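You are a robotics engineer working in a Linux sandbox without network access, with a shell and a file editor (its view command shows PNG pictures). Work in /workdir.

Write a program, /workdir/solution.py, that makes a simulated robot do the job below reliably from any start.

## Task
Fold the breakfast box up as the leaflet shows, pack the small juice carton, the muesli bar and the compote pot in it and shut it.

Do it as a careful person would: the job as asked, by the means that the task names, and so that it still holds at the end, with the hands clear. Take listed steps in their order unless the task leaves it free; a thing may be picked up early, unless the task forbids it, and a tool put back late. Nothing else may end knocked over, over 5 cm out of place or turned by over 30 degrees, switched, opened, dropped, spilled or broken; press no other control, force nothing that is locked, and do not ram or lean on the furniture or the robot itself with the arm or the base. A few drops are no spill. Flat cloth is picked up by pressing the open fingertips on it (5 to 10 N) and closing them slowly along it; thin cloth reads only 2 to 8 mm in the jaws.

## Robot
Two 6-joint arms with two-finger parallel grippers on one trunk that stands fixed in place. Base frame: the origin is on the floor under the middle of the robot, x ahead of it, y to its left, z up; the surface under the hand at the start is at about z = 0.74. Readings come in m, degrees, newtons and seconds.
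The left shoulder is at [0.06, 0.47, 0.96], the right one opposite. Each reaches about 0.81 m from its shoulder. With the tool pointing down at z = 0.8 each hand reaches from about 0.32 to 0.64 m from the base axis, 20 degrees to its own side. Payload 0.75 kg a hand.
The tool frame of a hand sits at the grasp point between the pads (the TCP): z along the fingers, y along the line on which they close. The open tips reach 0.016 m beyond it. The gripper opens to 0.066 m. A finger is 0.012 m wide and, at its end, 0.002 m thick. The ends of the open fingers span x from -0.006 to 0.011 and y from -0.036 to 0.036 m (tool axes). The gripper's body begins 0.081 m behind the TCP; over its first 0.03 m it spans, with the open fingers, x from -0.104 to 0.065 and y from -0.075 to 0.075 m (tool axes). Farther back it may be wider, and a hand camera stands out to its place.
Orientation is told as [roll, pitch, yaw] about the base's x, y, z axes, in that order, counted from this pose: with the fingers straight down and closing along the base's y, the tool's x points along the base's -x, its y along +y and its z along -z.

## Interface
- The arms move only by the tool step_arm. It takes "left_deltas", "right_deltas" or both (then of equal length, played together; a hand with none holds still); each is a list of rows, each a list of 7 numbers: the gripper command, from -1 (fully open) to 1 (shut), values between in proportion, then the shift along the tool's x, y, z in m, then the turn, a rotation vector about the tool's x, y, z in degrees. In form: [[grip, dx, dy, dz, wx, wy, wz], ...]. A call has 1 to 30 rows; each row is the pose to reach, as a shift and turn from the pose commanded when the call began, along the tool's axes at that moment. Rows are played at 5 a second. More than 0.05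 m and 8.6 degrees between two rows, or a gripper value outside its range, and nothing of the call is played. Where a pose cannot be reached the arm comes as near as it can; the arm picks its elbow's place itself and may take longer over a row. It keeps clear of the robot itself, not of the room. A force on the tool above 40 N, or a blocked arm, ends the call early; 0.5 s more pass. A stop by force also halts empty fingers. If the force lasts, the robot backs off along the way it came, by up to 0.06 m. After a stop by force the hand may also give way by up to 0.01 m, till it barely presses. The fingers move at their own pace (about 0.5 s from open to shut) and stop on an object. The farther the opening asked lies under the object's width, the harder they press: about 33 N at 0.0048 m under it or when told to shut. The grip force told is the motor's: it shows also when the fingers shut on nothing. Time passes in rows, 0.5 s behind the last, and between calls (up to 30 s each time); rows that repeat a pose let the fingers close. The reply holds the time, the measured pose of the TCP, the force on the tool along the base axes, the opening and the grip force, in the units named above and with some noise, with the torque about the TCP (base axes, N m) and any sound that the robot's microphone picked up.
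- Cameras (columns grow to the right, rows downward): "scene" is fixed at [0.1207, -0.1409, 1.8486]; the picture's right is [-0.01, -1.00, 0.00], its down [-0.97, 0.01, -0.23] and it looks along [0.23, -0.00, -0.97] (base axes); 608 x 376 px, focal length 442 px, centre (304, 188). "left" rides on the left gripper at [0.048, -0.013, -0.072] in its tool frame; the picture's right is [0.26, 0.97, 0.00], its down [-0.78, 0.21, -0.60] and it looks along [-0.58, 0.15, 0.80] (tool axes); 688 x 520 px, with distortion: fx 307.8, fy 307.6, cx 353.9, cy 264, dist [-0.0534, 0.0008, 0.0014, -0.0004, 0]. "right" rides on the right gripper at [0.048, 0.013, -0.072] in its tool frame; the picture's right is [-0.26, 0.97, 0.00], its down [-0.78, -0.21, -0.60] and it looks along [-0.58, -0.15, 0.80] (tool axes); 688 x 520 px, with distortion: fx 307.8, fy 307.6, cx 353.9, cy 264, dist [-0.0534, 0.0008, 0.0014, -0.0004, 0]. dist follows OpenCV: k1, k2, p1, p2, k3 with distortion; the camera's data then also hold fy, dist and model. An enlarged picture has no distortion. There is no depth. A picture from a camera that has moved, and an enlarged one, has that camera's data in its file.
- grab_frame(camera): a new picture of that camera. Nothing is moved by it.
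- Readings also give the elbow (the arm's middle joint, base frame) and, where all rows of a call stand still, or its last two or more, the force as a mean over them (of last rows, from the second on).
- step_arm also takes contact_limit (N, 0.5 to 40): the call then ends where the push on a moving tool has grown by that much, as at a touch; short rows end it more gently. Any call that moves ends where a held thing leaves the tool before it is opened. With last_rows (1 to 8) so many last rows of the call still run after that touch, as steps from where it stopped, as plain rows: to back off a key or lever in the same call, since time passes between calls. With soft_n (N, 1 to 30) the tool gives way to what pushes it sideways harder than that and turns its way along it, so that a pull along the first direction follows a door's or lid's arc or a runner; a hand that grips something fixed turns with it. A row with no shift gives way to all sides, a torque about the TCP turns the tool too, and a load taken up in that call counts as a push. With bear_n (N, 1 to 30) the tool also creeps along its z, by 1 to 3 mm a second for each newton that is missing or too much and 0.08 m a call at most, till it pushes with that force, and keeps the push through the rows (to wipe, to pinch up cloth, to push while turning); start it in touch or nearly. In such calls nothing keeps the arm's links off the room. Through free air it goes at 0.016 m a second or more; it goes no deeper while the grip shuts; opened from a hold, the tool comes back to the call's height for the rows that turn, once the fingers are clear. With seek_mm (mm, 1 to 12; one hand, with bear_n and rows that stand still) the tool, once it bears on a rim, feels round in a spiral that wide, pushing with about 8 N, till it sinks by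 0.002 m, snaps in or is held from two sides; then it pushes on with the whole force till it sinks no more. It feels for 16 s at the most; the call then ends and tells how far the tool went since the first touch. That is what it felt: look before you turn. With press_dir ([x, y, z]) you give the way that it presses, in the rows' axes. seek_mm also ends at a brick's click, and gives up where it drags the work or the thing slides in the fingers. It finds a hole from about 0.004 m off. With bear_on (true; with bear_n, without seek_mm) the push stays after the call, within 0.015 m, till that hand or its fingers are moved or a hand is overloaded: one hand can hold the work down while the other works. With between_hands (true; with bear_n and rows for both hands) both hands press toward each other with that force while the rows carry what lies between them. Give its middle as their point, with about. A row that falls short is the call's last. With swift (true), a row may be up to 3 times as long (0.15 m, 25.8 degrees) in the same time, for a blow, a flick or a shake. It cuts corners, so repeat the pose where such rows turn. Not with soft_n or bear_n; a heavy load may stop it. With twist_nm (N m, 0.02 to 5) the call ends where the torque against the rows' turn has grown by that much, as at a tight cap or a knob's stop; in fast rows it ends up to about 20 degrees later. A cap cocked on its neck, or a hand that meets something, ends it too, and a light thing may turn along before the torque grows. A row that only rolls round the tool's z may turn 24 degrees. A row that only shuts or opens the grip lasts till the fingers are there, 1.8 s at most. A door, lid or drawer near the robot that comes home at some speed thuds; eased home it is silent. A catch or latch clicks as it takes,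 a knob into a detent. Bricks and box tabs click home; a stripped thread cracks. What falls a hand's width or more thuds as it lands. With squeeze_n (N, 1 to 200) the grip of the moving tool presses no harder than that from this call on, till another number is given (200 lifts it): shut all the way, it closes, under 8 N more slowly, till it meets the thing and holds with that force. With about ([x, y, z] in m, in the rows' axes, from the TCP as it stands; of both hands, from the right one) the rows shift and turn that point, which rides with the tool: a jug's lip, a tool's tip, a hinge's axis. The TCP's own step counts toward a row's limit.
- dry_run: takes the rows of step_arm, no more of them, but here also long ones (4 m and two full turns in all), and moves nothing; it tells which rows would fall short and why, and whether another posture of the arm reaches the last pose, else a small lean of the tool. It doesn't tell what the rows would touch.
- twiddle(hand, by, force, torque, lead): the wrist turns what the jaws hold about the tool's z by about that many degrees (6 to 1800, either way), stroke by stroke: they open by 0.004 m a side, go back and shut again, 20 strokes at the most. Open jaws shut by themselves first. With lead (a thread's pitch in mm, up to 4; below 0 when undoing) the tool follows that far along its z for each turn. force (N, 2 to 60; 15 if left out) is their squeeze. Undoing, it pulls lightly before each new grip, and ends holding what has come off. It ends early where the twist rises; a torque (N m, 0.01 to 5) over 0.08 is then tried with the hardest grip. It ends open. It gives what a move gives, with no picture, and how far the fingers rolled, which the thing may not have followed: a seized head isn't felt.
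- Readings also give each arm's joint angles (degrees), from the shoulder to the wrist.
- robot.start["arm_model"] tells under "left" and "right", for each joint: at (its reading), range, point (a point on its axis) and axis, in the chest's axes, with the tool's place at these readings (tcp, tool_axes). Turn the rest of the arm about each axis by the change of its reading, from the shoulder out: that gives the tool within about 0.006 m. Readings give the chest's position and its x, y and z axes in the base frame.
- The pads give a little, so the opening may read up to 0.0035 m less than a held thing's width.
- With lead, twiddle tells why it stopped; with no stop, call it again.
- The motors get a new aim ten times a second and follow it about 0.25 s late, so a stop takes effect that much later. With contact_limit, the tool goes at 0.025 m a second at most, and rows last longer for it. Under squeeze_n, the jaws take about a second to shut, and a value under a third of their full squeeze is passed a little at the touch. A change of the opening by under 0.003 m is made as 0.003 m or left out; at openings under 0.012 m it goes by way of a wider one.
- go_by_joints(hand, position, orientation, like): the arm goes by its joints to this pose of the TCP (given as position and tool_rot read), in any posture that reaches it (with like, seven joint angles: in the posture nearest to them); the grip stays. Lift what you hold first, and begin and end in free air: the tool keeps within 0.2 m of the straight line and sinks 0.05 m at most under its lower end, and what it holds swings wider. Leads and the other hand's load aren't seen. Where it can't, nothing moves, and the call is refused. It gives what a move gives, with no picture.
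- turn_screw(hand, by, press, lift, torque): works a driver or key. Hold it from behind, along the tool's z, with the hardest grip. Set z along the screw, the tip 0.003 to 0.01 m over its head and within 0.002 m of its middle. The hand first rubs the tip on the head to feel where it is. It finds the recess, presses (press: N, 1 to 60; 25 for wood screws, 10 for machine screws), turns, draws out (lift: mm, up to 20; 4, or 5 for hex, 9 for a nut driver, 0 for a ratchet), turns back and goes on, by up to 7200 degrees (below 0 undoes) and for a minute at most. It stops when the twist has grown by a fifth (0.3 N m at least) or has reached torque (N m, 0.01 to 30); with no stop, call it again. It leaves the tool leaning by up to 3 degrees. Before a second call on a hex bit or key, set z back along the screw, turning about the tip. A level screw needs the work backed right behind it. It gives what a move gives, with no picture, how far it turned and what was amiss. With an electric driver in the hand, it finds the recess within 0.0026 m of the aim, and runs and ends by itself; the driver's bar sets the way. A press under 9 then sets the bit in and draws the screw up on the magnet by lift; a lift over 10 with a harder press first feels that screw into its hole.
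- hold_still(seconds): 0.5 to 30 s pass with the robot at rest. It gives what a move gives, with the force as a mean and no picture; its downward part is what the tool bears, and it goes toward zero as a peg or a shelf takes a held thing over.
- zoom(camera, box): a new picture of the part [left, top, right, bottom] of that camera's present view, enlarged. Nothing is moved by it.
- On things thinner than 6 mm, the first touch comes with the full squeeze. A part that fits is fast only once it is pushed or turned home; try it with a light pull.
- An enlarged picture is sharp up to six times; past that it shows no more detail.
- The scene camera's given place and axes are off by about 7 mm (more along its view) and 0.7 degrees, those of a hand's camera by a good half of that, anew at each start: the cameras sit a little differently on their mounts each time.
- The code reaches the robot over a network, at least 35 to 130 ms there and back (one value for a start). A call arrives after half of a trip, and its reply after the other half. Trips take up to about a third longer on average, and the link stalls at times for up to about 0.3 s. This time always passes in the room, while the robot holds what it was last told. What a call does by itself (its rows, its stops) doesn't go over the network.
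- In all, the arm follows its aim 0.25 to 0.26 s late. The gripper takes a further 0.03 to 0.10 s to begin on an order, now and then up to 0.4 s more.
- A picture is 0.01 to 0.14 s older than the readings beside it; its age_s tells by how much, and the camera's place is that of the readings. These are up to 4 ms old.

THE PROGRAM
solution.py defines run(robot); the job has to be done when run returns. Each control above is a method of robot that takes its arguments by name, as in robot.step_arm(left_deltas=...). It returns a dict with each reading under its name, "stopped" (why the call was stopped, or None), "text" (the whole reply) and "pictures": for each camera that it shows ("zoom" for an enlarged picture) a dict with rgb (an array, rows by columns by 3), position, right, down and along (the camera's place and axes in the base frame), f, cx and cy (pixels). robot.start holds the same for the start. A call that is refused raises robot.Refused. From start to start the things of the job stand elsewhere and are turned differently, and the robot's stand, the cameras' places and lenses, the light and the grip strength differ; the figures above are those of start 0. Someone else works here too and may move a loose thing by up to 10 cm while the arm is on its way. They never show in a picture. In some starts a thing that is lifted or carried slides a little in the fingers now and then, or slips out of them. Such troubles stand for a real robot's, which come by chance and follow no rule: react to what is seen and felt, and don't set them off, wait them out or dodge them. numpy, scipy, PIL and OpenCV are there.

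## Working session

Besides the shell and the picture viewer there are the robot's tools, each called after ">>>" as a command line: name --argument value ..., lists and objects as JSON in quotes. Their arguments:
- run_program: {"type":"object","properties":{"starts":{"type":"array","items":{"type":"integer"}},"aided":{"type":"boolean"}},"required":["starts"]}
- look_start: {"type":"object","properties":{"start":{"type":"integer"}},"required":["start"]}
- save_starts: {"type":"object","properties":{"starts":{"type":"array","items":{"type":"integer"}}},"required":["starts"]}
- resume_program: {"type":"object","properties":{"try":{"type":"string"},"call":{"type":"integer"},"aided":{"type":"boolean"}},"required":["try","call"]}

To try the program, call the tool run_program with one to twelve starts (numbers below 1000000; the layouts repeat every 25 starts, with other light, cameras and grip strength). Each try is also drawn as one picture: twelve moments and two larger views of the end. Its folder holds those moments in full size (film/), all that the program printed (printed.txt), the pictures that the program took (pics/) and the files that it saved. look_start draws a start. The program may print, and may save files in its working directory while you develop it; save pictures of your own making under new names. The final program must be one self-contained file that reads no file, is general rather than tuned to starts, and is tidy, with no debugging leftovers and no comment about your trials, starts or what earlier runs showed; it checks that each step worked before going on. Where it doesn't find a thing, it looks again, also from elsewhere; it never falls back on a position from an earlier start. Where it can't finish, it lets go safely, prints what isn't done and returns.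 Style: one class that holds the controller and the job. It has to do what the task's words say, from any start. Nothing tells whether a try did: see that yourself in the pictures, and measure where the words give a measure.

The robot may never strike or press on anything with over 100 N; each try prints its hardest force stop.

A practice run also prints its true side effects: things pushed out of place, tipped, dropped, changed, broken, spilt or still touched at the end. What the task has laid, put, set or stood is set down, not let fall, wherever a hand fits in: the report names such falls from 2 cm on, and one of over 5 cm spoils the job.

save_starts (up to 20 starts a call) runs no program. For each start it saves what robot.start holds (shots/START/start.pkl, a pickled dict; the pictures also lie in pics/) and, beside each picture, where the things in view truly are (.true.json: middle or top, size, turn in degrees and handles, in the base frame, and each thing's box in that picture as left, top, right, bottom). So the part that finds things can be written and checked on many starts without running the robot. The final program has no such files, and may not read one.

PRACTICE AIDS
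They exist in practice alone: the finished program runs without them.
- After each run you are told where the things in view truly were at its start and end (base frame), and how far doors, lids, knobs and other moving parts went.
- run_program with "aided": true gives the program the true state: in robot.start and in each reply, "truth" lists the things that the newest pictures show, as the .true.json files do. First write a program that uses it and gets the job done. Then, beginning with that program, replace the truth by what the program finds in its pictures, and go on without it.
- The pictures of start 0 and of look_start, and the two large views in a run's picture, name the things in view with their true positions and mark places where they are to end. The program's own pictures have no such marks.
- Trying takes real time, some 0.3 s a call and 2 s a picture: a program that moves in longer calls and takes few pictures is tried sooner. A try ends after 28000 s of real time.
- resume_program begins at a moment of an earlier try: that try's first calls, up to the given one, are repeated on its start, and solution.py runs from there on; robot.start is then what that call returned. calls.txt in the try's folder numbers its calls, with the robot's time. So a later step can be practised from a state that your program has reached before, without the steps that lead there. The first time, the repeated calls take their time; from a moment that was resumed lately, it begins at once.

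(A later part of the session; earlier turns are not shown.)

```bash
cd /workdir; cat src/p3_control.py
```

```text
# ---------------------------------------------------------------------------------------------------- the job

CAMERAS = HANDS + ("scene",)
REST = {hand: np.array([0.27, -0.49 * side, 0.93]) for hand, side in SIDE.items()}
# How far off a camera's data may be: its arm's six joints, its place (mm) and its axes.
USUAL_ERRORS = np.array([[1.2, 0.8, 0.8, 3, 1.5, 3] + [shift] * 3 + [swing] * 3
                         for shift, swing in ((4, 0.35), (4, 0.35), (10, 0.6))])
# Poses over the flat blank: x, distance from its middle to the hand's side, z, roll, pitch, yaw.
SIGHTING_POSES = [(0.38, 0.14, 0.89, 10, 0, 0), (0.36, 0.16, 0.85, 40, -10, -20), (0.33, 0.08, 0.85, 25, -15, 30),
                  (0.36, 0.10, 0.86, 5, 5, 90), (0.40, 0.02, 0.85, 40, -15, 70), (0.42, 0.10, 0.84, 20, 10, 0)]
PARKING = {"left": [(0.33, 0.42), (0.46, 0.42)],
           "right": [(0.33, -0.48), (0.46, -0.48), (0.33, -0.59), (0.46, -0.59), (0.57, -0.48), (0.56, -0.59)]}
GRASP_HEIGHT = {"bar": 4, "juice": 18, "pot": 22}
PACKED = {"bar": (-32, 31, 12, 20), "juice": (-31, -24, 25, -15), "pot": (54, 6, 24, 0)}  # fingertips' X, Y, z, lean
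END = {"back": 1, "front": -1}
LID_BACK = -34
SHUTTING_PLACE = (360, -15, -90)
# A wall's angle as it is folded by its ear, the ear's angle there, and the slant of the fingers on the ear.
WALL_STROKE = np.array([(0, 42, 8), (15, 40, 16), (30, 35, 25), (45, 28, 33), (60, 22, 40), (80, 14, 43), (110, -3, 43),
                        (148, -24, 43), (156, -33, 43)])


class BreakfastPacker:
    """A waypoint is (place of the fingertips, tool axes, gap in mm); None keeps the value before it."""

    def __init__(self, robot):
        self.robot, self.reply = robot, robot.start
        self.errors = {camera: np.zeros(12) for camera in CAMERAS}
        self.goal, self.command, self.trend, self.trim, self.mount = {}, {}, {}, {}, {}
        self.gap = dict.fromkeys(HANDS, OPEN)
        self.holds = dict.fromkeys(HANDS)
        self.take_over()
        for hand in HANDS:
            view, (tcp, axes) = make_view(robot.start["pictures"][hand]), self.command[hand]
            self.mount[hand] = ((view.place - tcp) @ axes, axes.T @ view.axes)
        self.scene = robot.start["pictures"]["scene"]
        self.box = np.r_[330.0, -30, -90, np.zeros(len(STATE) - 3)]
        self.leaflet = np.zeros((0, 3))
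        self.goods = {}
        self.grasp_level = TABLE
        self.clicks = self.tries = 0

    # ------------------------------------------------------------------------------------------------ moving

    def call(self, name, **arguments):
        reply = getattr(self.robot, name)(**arguments)
        if "left_position" in reply:
            self.reply = reply
        self.clicks += reply["text"].count("click")
        return reply

    def joints(self, hand):
        """The joint readings, sharpened by the finer reading of the tool's place."""
        q = np.delete(self.reply[f"{hand}_joint angles"], 2)
        axes = Rotation.from_euler("xyz", self.reply[f"{hand}_tool_rot"], degrees=True).as_matrix() @ DOWNWARD
        finer = joints_for(hand, np.array(self.reply[f"{hand}_position"]), axes, q) if q[2] > 20 else q
        return finer if np.abs(finer - q).max() < 0.5 else q

    def pose(self, hand):
        return tip_pose(hand, self.joints(hand) + self.errors[hand][:6])

    def aim(self, hand):
        return tip_pose(hand, self.goal[hand] + self.errors[hand][:6])

    def width(self, hand):
        return 1000 * self.reply[f"{hand}_width"]

    def check_pinch(self, hand):
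        if not 0.3 < self.width(hand) < 9:
            raise RuntimeError(f"the card is not between the {hand} hand's fingers")

    def take_over(self):
        """Goes on from where the hands are, as the robot does after a stop."""
        for hand in HANDS:
            self.goal[hand] = self.joints(hand)
            self.command[hand] = arm(hand, self.goal[hand])[:2]
            self.trend[hand], self.trim[hand] = np.zeros(6), np.zeros(6)

    def solve(self, hand, tip, axes, gap):
        """The joint readings at which the fingertips truly are at this waypoint."""
        q = joints_for(hand, tip - axes @ TIP, axes) - self.errors[hand][:6]
        if np.any((q < JOINT_RANGE[:, 0]) | (q > JOINT_RANGE[:, 1])):
            raise RuntimeError(f"a pose is beyond the {hand} arm's joints")
        if headroom(tip, axes, gap) < 0:
            raise RuntimeError(f"the {hand} hand would meet the table or the robot")
        return q

    def reaches(self, hand, *waypoints):
        try:
            return all(self.solve(hand, *waypoint)[4] > LEAST_BEND for waypoint in waypoints)
        except RuntimeError:
            return False

    def route(self, hand, *waypoints, step=30):
        """Rows about step mm apart on straight lines through the waypoints."""
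        rows, start = [], (*self.aim(hand), self.gap[hand])
        for waypoint in waypoints:
            end = [old if new is None else new for old, new in zip(start, waypoint)]
            shift, swing = end[0] - start[0], turn_of(start[1].T @ end[1])
            count = int(max(np.linalg.norm(shift) * 1000 / step, np.linalg.norm(swing) / min(step / 2, 7))) + 1
            rows += [(start[0] + shift * k / count, start[1] @ turn(swing * k / count), end[2])
                     for k in range(1, count + 1)]
            start = end
        return rows

    def orders(self, hand, rows, push, pressing):
        """The commands that make up for sag and friction along these rows and add a push (N)."""
        q, trend = self.goal[hand], self.trend[hand]
        if np.abs(self.joints(hand) - q).max() < 1.5 and not self.trim[hand].any():
            q = self.joints(hand)
        orders = [(*self.command[hand], self.gap[hand])]
        for row in rows:
            before, q = q, self.solve(hand, *row)
            motion, levers = q - before, jacobian(hand, q)
            if pressing and np.any(push):
                trend, motion = 0, np.degrees(np.linalg.solve(levers, np.r_[0.005 * unit(push), 0, 0, 0]))
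            trend = np.clip(np.where(motion * trend < 0, 0, trend) + motion / (JOINT_LAG / 2 + 0.05), -1, 1)
            ahead = JOINT_LAG * trend - sag(hand, q) + np.degrees(push @ levers[:3] / JOINT_STIFFNESS)
            orders.append((*arm(hand, q + ahead + self.trim[hand])[:2], row[2]))
        return orders, q, trend

    def play(self, routes, pushes=None, pressing=False, **options):
        """Plays the rows of one hand or both. A stop raises an error."""
        length = max(map(len, routes.values()))
        plans = {hand: self.orders(hand, rows + rows[-1:] * (length - len(rows)), (pushes or {}).get(hand, 0 * UP),
                                   pressing) for hand, rows in routes.items()}
        steps = {hand: [(a, b[0] - a[0], turn_of(a[1].T @ b[1]), b[2]) for a, b in zip(plan[0], plan[0][1:])]
                 for hand, plan in plans.items()}
        parts = np.max([[int(max(np.linalg.norm(shift) / 0.048, np.linalg.norm(swing) / 8.4)) + 1
                         for _, shift, swing, _ in own] for own in steps.values()], axis=0)
        orders = {hand: [(a[0] + shift * k / count, a[1] @ turn(swing * k / count), gap)
                         for (a, shift, swing, gap), count in zip(own, parts) for k in range(1, count + 1)]
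                  for hand, own in steps.items()}
        for first in range(0, parts.sum(), 30):
            deltas = {}
            for hand, own in orders.items():
                tcp, axes = self.command[hand]
                deltas[f"{hand}_deltas"] = [np.r_[1 - 2 * gap / OPEN, (place - tcp) @ axes, turn_of(axes.T @ to)].tolist()
                                            for place, to, gap in own[first:first + 30]]
            text = self.drive("step_arm", **deltas, **options)
            for hand, own in orders.items():
                *self.command[hand], self.gap[hand] = own[first:first + 30][-1]
                if f"{hand} hand out of reach" in text:
                    self.command[hand] = arm(hand, self.joints(hand) - sag(hand, self.joints(hand)))[:2]
                    self.anchor(hand)
        for hand, plan in plans.items():
            _, self.goal[hand], self.trend[hand] = plan

    def drive(self, name, **arguments):
        reply = self.call(name, **arguments)
        if reply["stopped"]:
            self.take_over()
            raise RuntimeError(reply["stopped"])
        return reply["text"]

    def move(self, hand, *waypoints, step=30, push=0 * UP, **options):
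        self.play({hand: self.route(hand, *waypoints, step=step)}, {hand: push}, **options)

    def shift(self, hand, by, **options):
        self.move(hand, (self.pose(hand)[0] + by / 1000, None, None), **options)

    def press(self, hand, tip, force, **options):
        self.move(hand, (tip, None, None), push=-force * UP, pressing=True, **options)

    def settle(self, hand):
        """In free air, works off what the hand is left away from its aim."""
        for _ in range(3):
            if np.linalg.norm(self.pose(hand)[0] - self.aim(hand)[0]) < 0.002:
                return
            left_over = self.goal[hand] - self.joints(hand)
            self.trim[hand] += 0.8 * left_over
            reversing = (left_over * self.trend[hand] < 0) & (np.abs(left_over) > 0.15)
            self.trend[hand] = np.where(reversing, np.sign(left_over) / 2, self.trend[hand])
            self.move(hand, (None, None, None))

    def grip(self, hand, gap, squeeze=200):
        self.gap[hand] = gap
        self.drive("step_arm", squeeze_n=squeeze, **{f"{hand}_deltas": [[1 - 2 * gap / OPEN] + [0.0] * 6] * 3})

    def wait(self, seconds):
        self.call("hold_still", seconds=seconds)

    def obstacles(self, hand):
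        """Points on the box, the goods, the leaflet and the other hand."""
        tip, axes = self.aim(OTHER[hand])
        points = [box_points(self.box), hand_points(self.gap[OTHER[hand]]) @ axes.T + tip]
        return np.vstack(points + [article_points(*article) for article in self.goods.items()] + [self.leaflet])

    def detour(self, hand, tip, axes, gap):
        """Rows that lead to a waypoint by the joints, as far around the obstacles as is needed."""
        gap = self.gap[hand] if gap is None else gap
        start, end = self.goal[hand], self.solve(hand, tip, axes, gap)
        home = joints_for(hand, np.array([0.33, -0.38 * SIDE[hand], 0.85]), DOWNWARD)
        obstacles, widest = self.obstacles(hand), max(gap, self.gap[hand])
        enough = min(20, clearance(*self.aim(hand), widest, obstacles) - 2, clearance(tip, axes, widest, obstacles) - 2)
        share = np.linspace(0, 1, 201)[:, None]
        bulge, choices = np.clip(4 * np.minimum(share, 1 - share), 0, 1), []
        for homeward, upward in ((0, 0), (0, 6), (0.3, 0), (0.3, 8), (0.7, 0), (0, 16), (1, 0), (1, 14)):
            path = start + (end - start) * np.clip(1.6 * share - 0.3, 0, 1)
            path[:, :3] += bulge * (homeward * (home - path)[:, :3] - [0, upward, 0])
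            spent = np.cumsum(np.r_[0, np.abs(np.diff(path, axis=0) / [4, 4, 5, 7, 7, 8]).max(1) + 1e-9])
            picks = np.minimum(np.searchsorted(spent, np.linspace(0, spent[-1], int(spent[-1]) + 2)[1:]), 200)
            rows = [(*tip_pose(hand, q + self.errors[hand][:6]), gap) for q in path[picks]]
            choices.append((min(clearance(*row[:2], widest, obstacles) for row in rows), rows))
            if choices[-1][0] >= enough:
                break
        self.trim[hand] = np.zeros(6)
        return max(choices, key=lambda choice: choice[0])[1]

    def travel(self, hand, tip, axes, gap=None):
        self.play({hand: self.detour(hand, tip, axes, gap)})

    def go_to_look(self, hand, tip, axes):
        """Takes the open hand as near to this pose as it reaches, and lets it come to rest."""
        nearer = (tip + share * (REST[hand] - tip) for share in np.arange(0, 1, 0.03))
        self.travel(hand, next((place for place in nearer if self.reaches(hand, (place, axes, OPEN))), tip), axes, OPEN)
        self.wait(0.5)

    def rest(self, *hands):
        self.play({hand: self.detour(hand, REST[hand], DOWNWARD, OPEN) for hand in hands})

    def anchor(self, hand):
        """Orders the present command as an absolute pose, so that the steps after it count from a known one."""
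        tcp, axes = self.command[hand]
        angles = Rotation.from_matrix(axes @ DOWNWARD).as_euler("xyz", degrees=True)
        self.drive("go_by_joints", hand=hand, position=tcp.tolist(), orientation=angles.tolist(),
                   like=list(self.reply[f"{hand}_joint angles"]))

    def let_go(self, hand, gap=40, back=55):
        self.shift(hand, 0 * UP)
        self.grip(hand, gap)
        self.holds[hand] = None
        self.shift(hand, -back * self.aim(hand)[1][:, 2])

    def withdraw(self):
        """After trouble: sets down what is carried, lets go, and draws both hands back."""
        for hand in sorted(HANDS, key=lambda hand: self.holds[hand] is not None):
            if self.holds[hand] in GOODS and self.carries(hand):
                self.shift(hand, 80 * UP, step=15)
                self.park(hand)
            elif self.pose(hand)[0][2] < 0.95:
                self.let_go(hand, min(self.width(hand) + 16, OPEN), 70)
                self.shift(hand, 25 * UP)
            self.holds[hand] = None
        for hand in HANDS:
            self.anchor(hand)

    # ------------------------------------------------------------------------------------------------ the box frame

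    def angle(self, crease):
        return self.box[STATE.index(crease)]

    def vector(self, hand, x, y, z):
        return about(2, self.box[2]) @ [SIDE[hand] * x, y, z]

    def spot(self, hand, x, y, z):
        return (np.r_[self.box[:2], 1000 * TABLE] + self.vector(hand, x, y, z)) / 1000

    def tool(self, hand, azimuth, pitch, roll=0, lean=0):
        """Axes of a tool that comes from its side (azimuth above 0: from the front), camera up, leant toward -Y."""
        side = SIDE[hand]
        return (about(2, self.box[2]) @ about(0, lean) @ about(2, 90 - side * (90 + azimuth)) @ about(1, -90 - pitch)
                @ about(2, side * roll))

    def at(self, hand, x, y, z, axes=None, gap=None):
        return self.spot(hand, x, y, z), axes, gap

    def on_panel(self, hand, name, angles, x, y, above=0):
        """A point of the blank and its panel's axes, with the creases from the floor to that panel at these angles."""
        state, crease = self.box.copy(), name
        for angle in angles[::-1]:
            state[STATE.index(crease)], crease = angle, PANELS[crease][0]
        axes, origin = (part[0, NAMES.index(name)] for part in panel_frames(state))
        return (origin + axes @ [SIDE[hand] * x, y, above]) / 1000, axes

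    # ------------------------------------------------------------------------------------------------ seeing

    def camera_pose(self, view, errors):
        """Where a picture was truly taken from, given its camera's errors."""
        place, axes = view.mount
        place, axes = place + errors[6:9] / 1000, turn(errors[9:]) @ axes
        if view.camera == "scene":
            return place, axes
        tcp, tool = arm(view.camera, view.joints + errors[:6])[:2]
        return tcp + tool @ place, tool @ axes

    def view_of(self, camera, picture):
        view = make_view(picture)
        view.camera, view.mount = camera, self.mount.get(camera, (view.place, view.axes))
        view.joints = self.joints(camera) if camera in HANDS else None
        view.place, view.axes = self.camera_pose(view, self.errors[camera])
        return view

    def look(self, camera, points=None):
        """A new picture with the robot blanked out; given points, enlarged to them."""
        if points is None:
            view = self.view_of(camera, self.call("grab_frame", camera=camera)["pictures"][camera])
        else:
            frame = frame_around(self.view_of(camera, self.scene), points)
            view = self.view_of(camera, self.call("zoom", camera=camera, box=frame)["pictures"]["zoom"])
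        hide(view, [PLATE], 2)
        for hand in HANDS:
            tip, axes = self.pose(hand)
            pieces = hand_pieces(self.width(hand)) @ axes.T + tip
            if hand == camera:
                hide(view, pieces[:FINGER_PIECES], 10)
            else:
                hide(view, [*pieces, *arm_pieces(hand, self.joints(hand) + self.errors[hand][:6])], 2)
        return view

    def survey(self):
        """Pictures of the whole table: from the scene camera, then from the hands."""
        self.rest(*HANDS)
        yield self.look("scene")
        for hand in HANDS[::-1]:
            for x, y, yaw, tilt in ((0.42, 0.36, 10, 28), (0.30, 0.42, 0, 0), (0.40, 0.52, -10, 25), (0.36, 0.2, 20, 10)):
                axes = about(2, SIDE[hand] * yaw) @ about(1, -tilt) @ DOWNWARD
                self.go_to_look(hand, np.array([x, -SIDE[hand] * y, 1.0]), axes)
                yield self.look(hand)
            self.rest(hand)

    def find_blank(self):
        for view in self.survey():
            state = search_box([view], self.box, carried_by("floor"), 220, 65)
            fit = refine_box([view], state, np.r_[30, 30, 10, np.full(len(STATE) - 3, 0.01)])
            if fit.share > 0.6:
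                self.box = fit.state
                return
        raise RuntimeError("the flat box is not in sight")

    def sight(self, camera):
        """A picture of the flat blank and the blank's pose in it, in a list that is empty if the fit is poor."""
        view = self.look(camera, box_points(self.box) if camera == "scene" else None)
        axes, origin = view.axes.T @ about(2, self.box[2]), (self.spot("right", 0, 0, 0) - view.place) @ view.axes
        fits = [sight_blank(view, axes, origin, (70, 40, 24, 12, 6, 3, 3)[first:]) for first in (3, 1, 0)]
        good = [(view, fit) for fit in fits if fit and fit.hits > 60 and fit.share > 0.6]
        return sorted(good, key=lambda sighting: -sighting[1].hits)[:1]

    def fit_errors(self, sightings):
        """Finds the errors of joints and cameras, and the blank's place, that explain these sightings."""
        floor = np.diag(np.repeat([0.0004, 0.0015], 3) ** 2)
        weights = [np.linalg.cholesky(np.linalg.inv(np.linalg.inv(fit.information) + floor)).T for _, fit in sightings]

        def misfit(values):
            errors = dict(zip(CAMERAS, values[3:].reshape(3, 12)))
            parts = [(values[:3] - self.box[:3]) / [40, 40, 5], values[3:] / USUAL_ERRORS.ravel()]
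            for (view, fit), weight in zip(sightings, weights):
                place, axes = self.camera_pose(view, errors[view.camera])
                swing = axes.T @ about(2, values[2]) @ fit.axes.T
                shift = swing @ (fit.middle - fit.origin) + (np.r_[values[:2] / 1000, TABLE] - place) @ axes - fit.middle
                parts.append(weight @ np.r_[shift, np.radians(turn_of(swing))])
            return np.concatenate(parts)

        values = least_squares(misfit, np.concatenate([self.box[:3], *self.errors.values()]), loss="soft_l1", f_scale=2,
                               ftol=1e-4).x
        self.box[:3], self.errors = values[:3], dict(zip(CAMERAS, values[3:].reshape(3, 12)))

    def calibrate(self):
        """Measures the arms' and cameras' errors against the flat blank, which must lie still meanwhile."""
        self.errors = {camera: np.zeros(12) for camera in CAMERAS}
        self.rest(*HANDS)
        for hand in HANDS:
            self.anchor(hand)
        self.find_blank()
        before = self.sight("scene")
        sightings = before.copy()
        for hand, side in SIDE.items():
            for x, y, z, roll, pitch, yaw in SIGHTING_POSES:
                tip = np.array([x, self.box[1] / 1000 - side * y, z + 0.015 * self.tries])
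                axes = about(0, side * roll) @ about(1, pitch) @ about(2, side * yaw) @ DOWNWARD
                self.go_to_look(hand, tip, axes)
                sightings += self.sight(hand)
                self.fit_errors(sightings)
            self.stand_by(hand)
            sightings += self.sight(hand)
            self.fit_errors(sightings)
            self.rest(hand)
        moved = any(np.linalg.norm(a.origin - b.origin) > 0.008 for (_, a), (_, b) in zip(before, self.sight("scene")))
        return not moved and all(sum(view.camera == hand for view, _ in sightings) >= 4 for hand in HANDS)

    def look_around(self):
        """Looks for the leaflet and for the goods whose places are not known."""
        for view in self.survey():
            for name in GOODS.keys() - self.goods.keys():
                article = find_article(view, name, (0.2, -0.66), (0.82, 0.6), 3)
                if article.score > 0.45:
                    self.goods[name] = article
            if not len(self.leaflet) and (place := find_leaflet(view)) is not None:
                self.leaflet = leaflet_points(place)
            if len(self.leaflet) and len(self.goods) == len(GOODS):
                break
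        return len(self.goods) == len(GOODS)

    def stand_by(self, *hands, high=False):
        """Takes the hands to the box's sides, from where their cameras see it."""
        middle = np.r_[np.clip(self.box[:2] / 1000, (0.33, -0.15), (0.42, 0.15)), TABLE + (0.2 if high else 0.135)]
        self.play({hand: self.detour(hand, middle - [0, 0.25 * SIDE[hand], 0],
                                     about(2, -90 - self.box[2]) @ self.tool(hand, 0, 20 if high else 30), None)
                   for hand in hands})

    def observe(self, creases=(), shift=12):
        """Measures the box anew. Creases maps those that have been worked on to the range that each may lie in."""
        creases = dict(creases)
        for name, limits in creases.items():
            self.box[STATE.index(name)] = np.mean(limits)
        for effort in range(4):
            free = [hand for hand in HANDS if not self.holds[hand]]
            if effort > 1 and free:
                self.stand_by(*free, high=effort > 2)
            if effort != 1:
                views = [self.look("scene", box_points(self.box) if effort < 3 else None), *map(self.look, HANDS)]
            fit = track_box(views, self.box, creases, 120 if effort else shift)
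            if fit.share > 0.7 - 0.04 * effort and max(fit.unsure[[0, 1, 2, *map(STATE.index, creases)]]) < 4 + effort:
                self.box = fit.state
                return
        raise RuntimeError("the box does not look as it should")
```

```bash
cd /workdir; sed -n 1,330p src/p4_job.py
```

```text
    # ------------------------------------------------------------------------------------------------ the goods

    def carries(self, hand):
        return abs(self.width(hand) - GOODS[self.holds[hand]][1]) < 8 and self.reply[f"{hand}_grasp_force"] > 3

    def grasp_for(self, hand, name, article):
        """The most upright grasp across an article's width that is within reach and clear of other things."""
        radial = angle_of(*(article.place - shoulder(hand)[:2]))
        yaws = ([(radial + swing, 0) for swing in range(-150, 151, 15)] if name == "pot" else
                [(article.yaw + flip + skew, skew) for flip in (0, 180) for skew in (0, -10, 10, -20, 20)])
        options = sorted((abs(tilt) + 3 * abs(lean) + 2 * abs(skew) + abs(wrap(yaw - radial)) / 12, yaw, tilt, lean)
                         for (yaw, skew), tilt, lean in product(yaws, range(-50, 51, 10), (0, -8, 8, -16, 16)))
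        obstacles, grasps = self.obstacles(hand), []
        obstacles = obstacles[obstacles[:, 2] > TABLE + 0.005]
        for _, yaw, tilt, lean in options:
            axes = about(2, yaw) @ about(0, lean) @ about(1, tilt) @ DOWNWARD
            height = max(GRASP_HEIGHT[name], 4 + np.abs(axes[2, :2]) @ [6, OPEN / 2])
            tip = np.r_[article.place + 0.01 * axes[:2, 2], TABLE + height / 1000]
            farther = tip + 0.008 * about(2, radial)[:, 0]
            if self.reaches(hand, (farther, axes, OPEN), (farther + 0.05 * UP, axes, OPEN), (tip, axes, OPEN)):
                grasps.append((clearance(tip, axes, OPEN, obstacles), tip, axes))
                if grasps[-1][0] > 3 or len(grasps) > 150:
                    break
        if not grasps:
            raise RuntimeError(f"the {name} is out of reach")
        return max(grasps, key=lambda grasp: grasp[0])[1:]

    def pick_up(self, name, lift):
        """Takes an article with the hand on its side, lifts it (mm) and tells which hand that is."""
        if name not in self.goods and not self.look_around():
            raise RuntimeError(f"the {name} is not in sight")
        hand = "left" if self.goods[name].place[1] > 0.02 else "right"
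        article = self.goods.pop(name)
        tip, axes = self.grasp_for(hand, name, article)
        for above in (130, 30, 30, 30):
            self.goods[name] = article
            back = (above + GOODS[name][2] - GRASP_HEIGHT[name]) / 1000
            self.go_to_look(hand, tip + back * axes[:, 2] / axes[2, 2], axes)
            last = self.goods.pop(name)
            article = find_article(self.look(hand), name, last.place - 0.12, last.place + 0.12, 1.5)
            if article.score < 0.22:
                raise RuntimeError(f"the {name} is not where it was seen")
            tip, axes = self.grasp_for(hand, name, article)
            if above < 100 and np.linalg.norm(article.place - last.place) < 0.008:
                break
        self.travel(hand, tip + (back - 0.015) * axes[:, 2] / axes[2, 2], axes)
        self.settle(hand)
        self.move(hand, (tip, axes, OPEN), step=12)
        self.settle(hand)
        self.grip(hand, 0, squeeze=10)
        self.wait(1)
        self.holds[hand], self.grasp_level = name, self.pose(hand)[0][2]
        for height in (0, 10, lift):
            self.move(hand, (tip + height / 1000 * UP, None, None), step=15)
            if not self.carries(hand):
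                raise RuntimeError(f"the {name} is not in the hand")
        return hand

    def room_around(self, place, name):
        """How far (m) the box and the other goods are from this place."""
        points = [box_points(self.box)] + [article_points(other, self.goods[other]) for other in self.goods.keys() - {name}]
        return np.linalg.norm(np.vstack(points)[:, :2] - place, axis=1).min()

    def park(self, hand):
        """Sets the carried article down beside the work place."""
        name, (tip, axes) = self.holds[hand], self.aim(hand)
        places = sorted(np.array(PARKING[hand]), key=lambda place: -min(self.room_around(place, name), 0.07))
        heading = angle_of(axes[1, 1], -axes[0, 1])
        for place, swing in product(places, sorted((wrap(-heading), wrap(180 - heading)), key=abs) + [0]):
            turned = about(2, swing) @ axes
            drawn_in = np.minimum(tip, [max(place[0], 0.5), 1, 2])
            rows = self.route(hand, (drawn_in, None, None), (np.r_[place, tip[2]], turned, None))
            if self.reaches(hand, *rows, (np.r_[place, self.grasp_level], turned, OPEN)):
                break
        self.play({hand: rows})
        self.move(hand, (np.r_[place, self.grasp_level + 0.008], None, None), step=15)
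        self.move(hand, (np.r_[place, self.grasp_level], None, None), step=5)
        self.let_go(hand, OPEN, 80)
        self.goods[name] = SimpleNamespace(place=place, yaw=angle_of(*self.aim(hand)[1][:2, 1]) + 90)

    def clear_goods(self):
        """Moves those goods aside that lie where the box and the hands will need room."""
        self.observe()
        if len(self.goods) < len(GOODS) and not self.look_around():
            return False
        for name in sorted(GOODS, key=lambda name: -abs(self.goods[name].place[1])):
            place = self.goods[name].place
            hand = "left" if place[1] > 0 else "right"
            if (abs(place[1]) < abs(PARKING[hand][0][1]) - 0.015 or self.room_around(place, name) < 0.06
                    or np.linalg.norm(place - shoulder(hand)[:2]) > 0.55):
                self.park(self.pick_up(name, 46))
        return True

    def pack(self, name):
        x, y, z, lean = PACKED[name]
        hand = self.pick_up(name, 46)
        self.observe()
        x, axes = SIDE[hand] * x, self.tool(hand, 0, 90, lean=lean)
        self.travel(hand, self.spot(hand, 250, -30, z + 80), axes)
        self.move(hand, self.at(hand, x, -30, z + 80), self.at(hand, x, 0.7 * y, z + 70))
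        if not self.carries(hand):
            raise RuntimeError(f"the {name} has left the hand")
        self.move(hand, self.at(hand, x, y, z + 10), step=15)
        self.move(hand, self.at(hand, x, y, z), step=5)
        self.grip(hand, min(self.width(hand) + 10, OPEN), squeeze=10)
        self.holds[hand] = None
        self.move(hand, self.at(hand, x, 0.8 * y, z + 70), step=15)
        self.move(hand, self.at(hand, x, -30, z + 90))
        place = self.spot(hand, x, y, 0)[:2]
        self.goods[name] = find_article(self.look(hand), name, place - 0.04, place + 0.04, 1.5)
        self.move(hand, self.at(hand, 230, -30, z + 90))
        self.stand_by(hand)
        return True

    # ------------------------------------------------------------------------------------------------ folding

    def depth(self):
        """How far ahead (mm) the table is free."""
        return 1000 * min((x for x, y, _ in self.leaflet if abs(y) < 0.12), default=0.55)

    def work_place(self):
        """Where the box is folded; once its walls stand, nearer, so that the lid can lean back."""
        if self.angle("right outer") > 80:
            return np.array([np.clip(self.depth() - 215, 325, 358), -20, -90])
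        return np.array([np.clip(self.depth() - 190, 355, 390), 0, -90])

    def drag_rows(self, hand, target, points):
        """Rows for a closed fingertip that rides on one of these points of the flat blank to the target, or None."""
        places = np.linspace(self.box[:3], target, int(np.abs((target - self.box[:3]) / [10, 10, 3]).max()) + 2)
        for (x, y), azimuth, pitch in product(points, (20, 0, -20, 35), (60, 50, 40)):
            axes = about(2, -90 - self.box[2]) @ self.tool(hand, azimuth, pitch)
            point = [SIDE[hand] * x, y, 2.5 + 5.7 * cos(pitch)]
            rows = [((np.r_[place[:2], 1000 * TABLE] + about(2, place[2]) @ point) / 1000, axes, 0) for place in places]
            if self.reaches(hand, *rows, (rows[0][0] - [0.008, 0, 0], axes, 0), (rows[-1][0] - [0.012, 0, 0], axes, 0)):
                return rows
        return None

    def align_blank(self):
        """Slides the flat blank square before the robot, under one fingertip of each hand."""
        target, leeway = np.array([np.clip(self.depth() - 295, 264, 330), -10, -90]), [7, 25, 6]
        self.observe()
        if np.all(np.abs(self.box[:3] - target) < leeway):
            return True
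        routes = {hand: self.drag_rows(hand, target, ((135, 30), (128, 88), (200, 10), (120, 180))) for hand in HANDS}
        if not all(routes.values()):
            hand = "left" if self.box[1] > 0 else "right"
            routes = {hand: self.drag_rows(hand, np.r_[330, 0, self.box[2]], ((0, 70),))}
            if not routes[hand]:
                raise RuntimeError("the flat box is out of reach")
        for hand, rows in routes.items():
            self.pin(hand, *rows[0][:2], 6)
        pushes = {hand: 2 * unit(rows[-1][0] - rows[0][0]) - 8 * UP for hand, rows in routes.items()}
        self.play(routes, pushes)
        ends = {hand: rows[-1][0] for hand, rows in routes.items()}
        for _ in range(2):
            lags = {hand: np.clip(ends[hand] - self.pose(hand)[0], -0.006, 0.02) * [1, 1, 0] for hand in ends}
            self.play({hand: self.route(hand, (self.aim(hand)[0] + lags[hand], None, None)) for hand in ends}, pushes)
        for lift in (0, 0.04):
            self.play({hand: self.route(hand, (self.pose(hand)[0] + lift * UP, None, None), step=15) for hand in ends})
        self.box[:3], self.holds = target if len(ends) > 1 else (330, 0, self.box[2]), dict.fromkeys(HANDS)
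        self.stand_by(*HANDS)
        self.observe(shift=30)
        return np.all(np.abs(self.box[:3] - target) < leeway)

    def pin(self, hand, tip, axes, force):
        """Holds the box down under the closed fingertips."""
        self.travel(hand, tip + 0.04 * UP, axes, 0)
        self.move(hand, (tip + 0.006 * UP, None, None), step=15)
        self.settle(hand)
        self.press(hand, tip, force)
        self.holds[hand] = "box"

    def pry_ear(self, end):
        """Bends a flat ear up: one finger stands on its crease, the other closes against its edge, the hand tilts."""
        hand, outward = "right", self.vector("right", 1, 0, 0)
        hinge, middle = np.cross(outward, UP), self.spot(hand, 129.3, end * 82, 2.5)
        axes = turn(-(2, 1.3, 2.7)[self.tries % 3] * hinge) @ self.tool(hand, 0, 90, -90)
        self.travel(hand, middle + 0.03 * UP, axes, OPEN)
        self.move(hand, (middle + 0.005 * UP, None, None), step=12)
        self.settle(hand)
        self.press(hand, middle, 13)
        self.grip(hand, 50)
        tip, tool = self.pose(hand)
        pivot = tip - tool[:, 1] * np.sign(tool[:, 1] @ outward) * (self.width(hand) / 2 + 1) / 1000
        rows = [(pivot + turn(tilt * hinge) @ (tip - pivot), turn(tilt * hinge) @ axes, 50) for tilt in range(4, 41, 4)]
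        self.play({hand: rows[:1] + [row for row in rows[1:] if self.reaches(hand, row)]}, {hand: -13 * UP})
        self.move(hand, (None, None, OPEN), (None, None, None))
        self.shift(hand, 4 * outward + 35 * UP)
        self.stand_by(hand)

    def by_ear(self, wall, angle, ear=None, height=93):
        """The right hand's waypoint when it pinches this wall's ear and the wall is at this angle."""
        end, name = END[wall], f"right {wall} ear"
        bend, slant = (np.interp(angle, WALL_STROKE[:, 0], WALL_STROKE[:, k]) for k in (1, 2))
        fingers, across = -np.array([cos(slant), end * sin(slant), 0]), np.array([-sin(slant), end * cos(slant), 0])
        panel = self.on_panel("right", name, (angle, bend), 0, 0)[1]
        tip = self.on_panel("right", name, (angle, bend if ear is None else ear), 132, end * height)[0]
        return tip, panel @ np.c_[across, np.cross(fingers, across), fingers], None

    def take_ear(self, wall):
        """The left hand holds the floor down, the right one pinches the wall's ear."""
        end, angle = END[wall], self.angle(wall)
        if angle < 12:
            tip, axes, _ = self.by_ear(wall, 0)
            way = np.array([self.spot("right", 168, end * 90, 5), self.spot("right", 148, end * 90, 5), tip])
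            way += self.vector("right", -0.008, 0, 0.009)
        else:
            tip, axes, _ = self.by_ear(wall, angle, self.angle(f"right {wall} ear"))
            way = [tip - 0.045 * axes[:, 2], tip]
        self.travel("right", way[0] + 0.025 * UP, axes, 24)
        self.move("right", (way[0], None, None), step=12)
        self.settle("right")
        if angle < 70:
            upright = self.tool("left", 0, 60) if wall == "back" else self.tool("left", 10, 62, 90)
            self.pin("left", self.spot("left", 0, 5 * end, 2.5 + np.abs(upright[2, :2]) @ [5.7, 2]), upright, 12)
        self.move("right", *[(point, None, None) for point in way[1:]], step=10)
        self.grip("right", 0, squeeze=10)
        self.holds["right"] = "ear"

    def fold_wall(self, wall):
        """Folds a long wall by its ear far past upright, so that it springs back to upright."""
        end, ear = END[wall], f"right {wall} ear"
        self.stand_by(*HANDS)
        if self.tries:
            self.observe({wall: (0, 110), ear: (-30, 60)})
        if self.angle(wall) < 12 and self.angle(ear) < 9:
            self.pry_ear(end)
            self.observe({ear: (-2, 40)})
            if self.angle(ear) < 9:
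                return False
        self.take_ear(wall)
        self.move("right", *[self.by_ear(wall, a) for a in (15, 30, 45, 60) if a > self.angle(wall)],
                  self.by_ear(wall, 80), step=10)
        self.grip("right", 0)
        self.check_pinch("right")
        if self.holds["left"]:
            self.shift("left", 10 * UP)
            self.move("left", self.at("left", 40, -5, 70), self.at("left", 120, -15, 95))
            self.holds["left"] = None
        self.box[:3], self.box[STATE.index(wall)] = self.work_place(), 80
        self.move("right", self.by_ear(wall, 80), step=15)
        self.stand_by("left")
        self.move("right", *[self.by_ear(wall, a) for a in (95, 110, 125, 138, 148)], step=10)
        folded, pressed = self.by_ear(wall, 148), self.by_ear(wall, 156)
        way_back = [self.by_ear(wall, *stage) for stage in ((135, -17, 93), (120, -12, 91), (105, -10, 89), (91, -10, 87))]
        self.check_pinch("right")
        self.box[STATE.index(ear)] = -24
        self.observe({wall: (130, 156)}, shift=30)
        axes = self.tool("left", -25 * end, 55 if wall == "back" else 68)

        def on_wall(angle, away):
            point, panel = self.on_panel("left", wall, (angle,), 80, end * 101, -away)
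            return point - panel[:, 2] * (np.abs(panel[:, 2] @ axes[:, :2]) @ [0.0057, 0.002]), axes, 0

        self.travel("left", on_wall(145, 20)[0] + self.vector("left", 0.06, 0, 0.02), axes, 0)
        self.move("left", on_wall(145, 20))
        self.move("left", on_wall(145, 1), step=10)
        self.play({"left": self.route("left", *[on_wall(154, 1)] * 6, step=4), "right": self.route("right", pressed, step=10)},
                  {"left": -17 * UP}, pressing=True)
        self.play({"left": self.route("left", on_wall(146, 1), on_wall(146, 20), step=10),
                   "right": self.route("right", folded, step=10)})
        self.move("left", self.at("left", 200, -10, 70))
        self.move("right", *way_back, step=10)
        self.let_go("right", 24)
        self.box[STATE.index(wall)] = 90
        self.stand_by(*HANDS)
        self.observe({wall: (40, 120), ear: (-35, 45)}, shift=20)
        return self.angle(wall) > 76

    def hold_front(self, hand):
        """Pinches the front wall from above and sets the box square on the work place."""
        if self.holds[hand] == "front":
            return
        if self.holds[OTHER[hand]]:
            self.let_go(OTHER[hand])
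            self.stand_by(OTHER[hand])
            self.observe({"front": (60, 110)})
        y, axes = -58.5 - 42 * cos(self.angle("front")), self.tool(hand, 0, 62)
        self.travel(hand, *self.at(hand, 60, y, 80, axes, 40))
        self.move(hand, self.at(hand, 40, y, 33), step=15)
        self.move(hand, self.at(hand, 40, -58.5, 33))
        self.grip(hand, 0)
        self.check_pinch(hand)
        self.holds[hand] = "front"
        self.box[:3] = self.work_place()
        self.move(hand, self.at(hand, 40, -58.5, 33, self.tool(hand, 0, 62)), step=8)
        self.press(hand, self.spot(hand, 40, -58.5, 32.5), 5)
        self.observe({"front": (75, 105)}, shift=20)

    def fold_ear(self, hand, wall):
        """Sweeps an ear inward with the closed fingers, far enough that it springs back to a right angle."""
        ear, end = f"{hand} {wall} ear", END[wall]
        if self.tries:
            self.observe({wall: (45, 110), ear: (-30, 120)})
        self.hold_front(OTHER[hand])
        loose = wall == "back" and self.angle(f"{OTHER[hand]} outer") < 60
        first, leaning = self.angle(ear) - 22, self.angle(wall)

        def on_ear(angle, radius=None, returning=False):
            stand = np.interp(180 if returning else angle, [0, 40, 90, 150], [leaning, 88, 86, 67]) if loose else 89
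            radius = radius or np.interp(angle, [45, 160], [42, 32])
            tip = self.on_panel(hand, ear, (stand, angle), 103.5 + radius, end * 86, -3)[0]
            azimuth = np.interp(angle, [55, 90, 125, 160], [0, 5, 12, 22] if wall == "back" else [0, 0, 0, -6])
            return np.maximum(tip, [-1, -1, TABLE + 0.027]), self.tool(hand, azimuth, 41), 0

        self.travel(hand, *on_ear(min(first + 4, 30), 85))
        sweep = np.linspace(first, min(165 + 5 * self.tries, 178), 13)
        self.move(hand, *map(on_ear, sweep), step=12)
        self.wait(1.5 + 3 * self.tries)
        self.move(hand, *[on_ear(angle, None, True) for angle in range(145, 69, -15)], on_ear(30, 75, True), step=12)
        self.box[STATE.index(ear)] = 90
        self.stand_by(hand)
        self.observe({wall: (45, 110), ear: (0, 130)})
        return self.angle(ear) > 81

    def erect_back(self, hand):
        """Pushes the back wall upright from behind, by the lid's wing, if it leans out."""
        self.hold_front(OTHER[hand])
        if self.angle("back") > 85:
            return True
        behind, ahead = 85 + 125 * cos(self.angle("back")), 52 - 9 * self.tries
        self.travel(hand, *self.at(hand, 200, behind, 120, self.tool(hand, 0, 20, 90), 0))
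        self.move(hand, self.at(hand, 120, behind, 120))
        self.move(hand, self.at(hand, 120, ahead, 125), step=15)
        self.move(hand, self.at(hand, 120, 90, 125), step=5)
        self.move(hand, self.at(hand, 200, 90, 125))
        self.stand_by(hand)
        self.observe({"back": (55, 110), "lid": (-20, 20)})
        return self.angle("back") > 83
```

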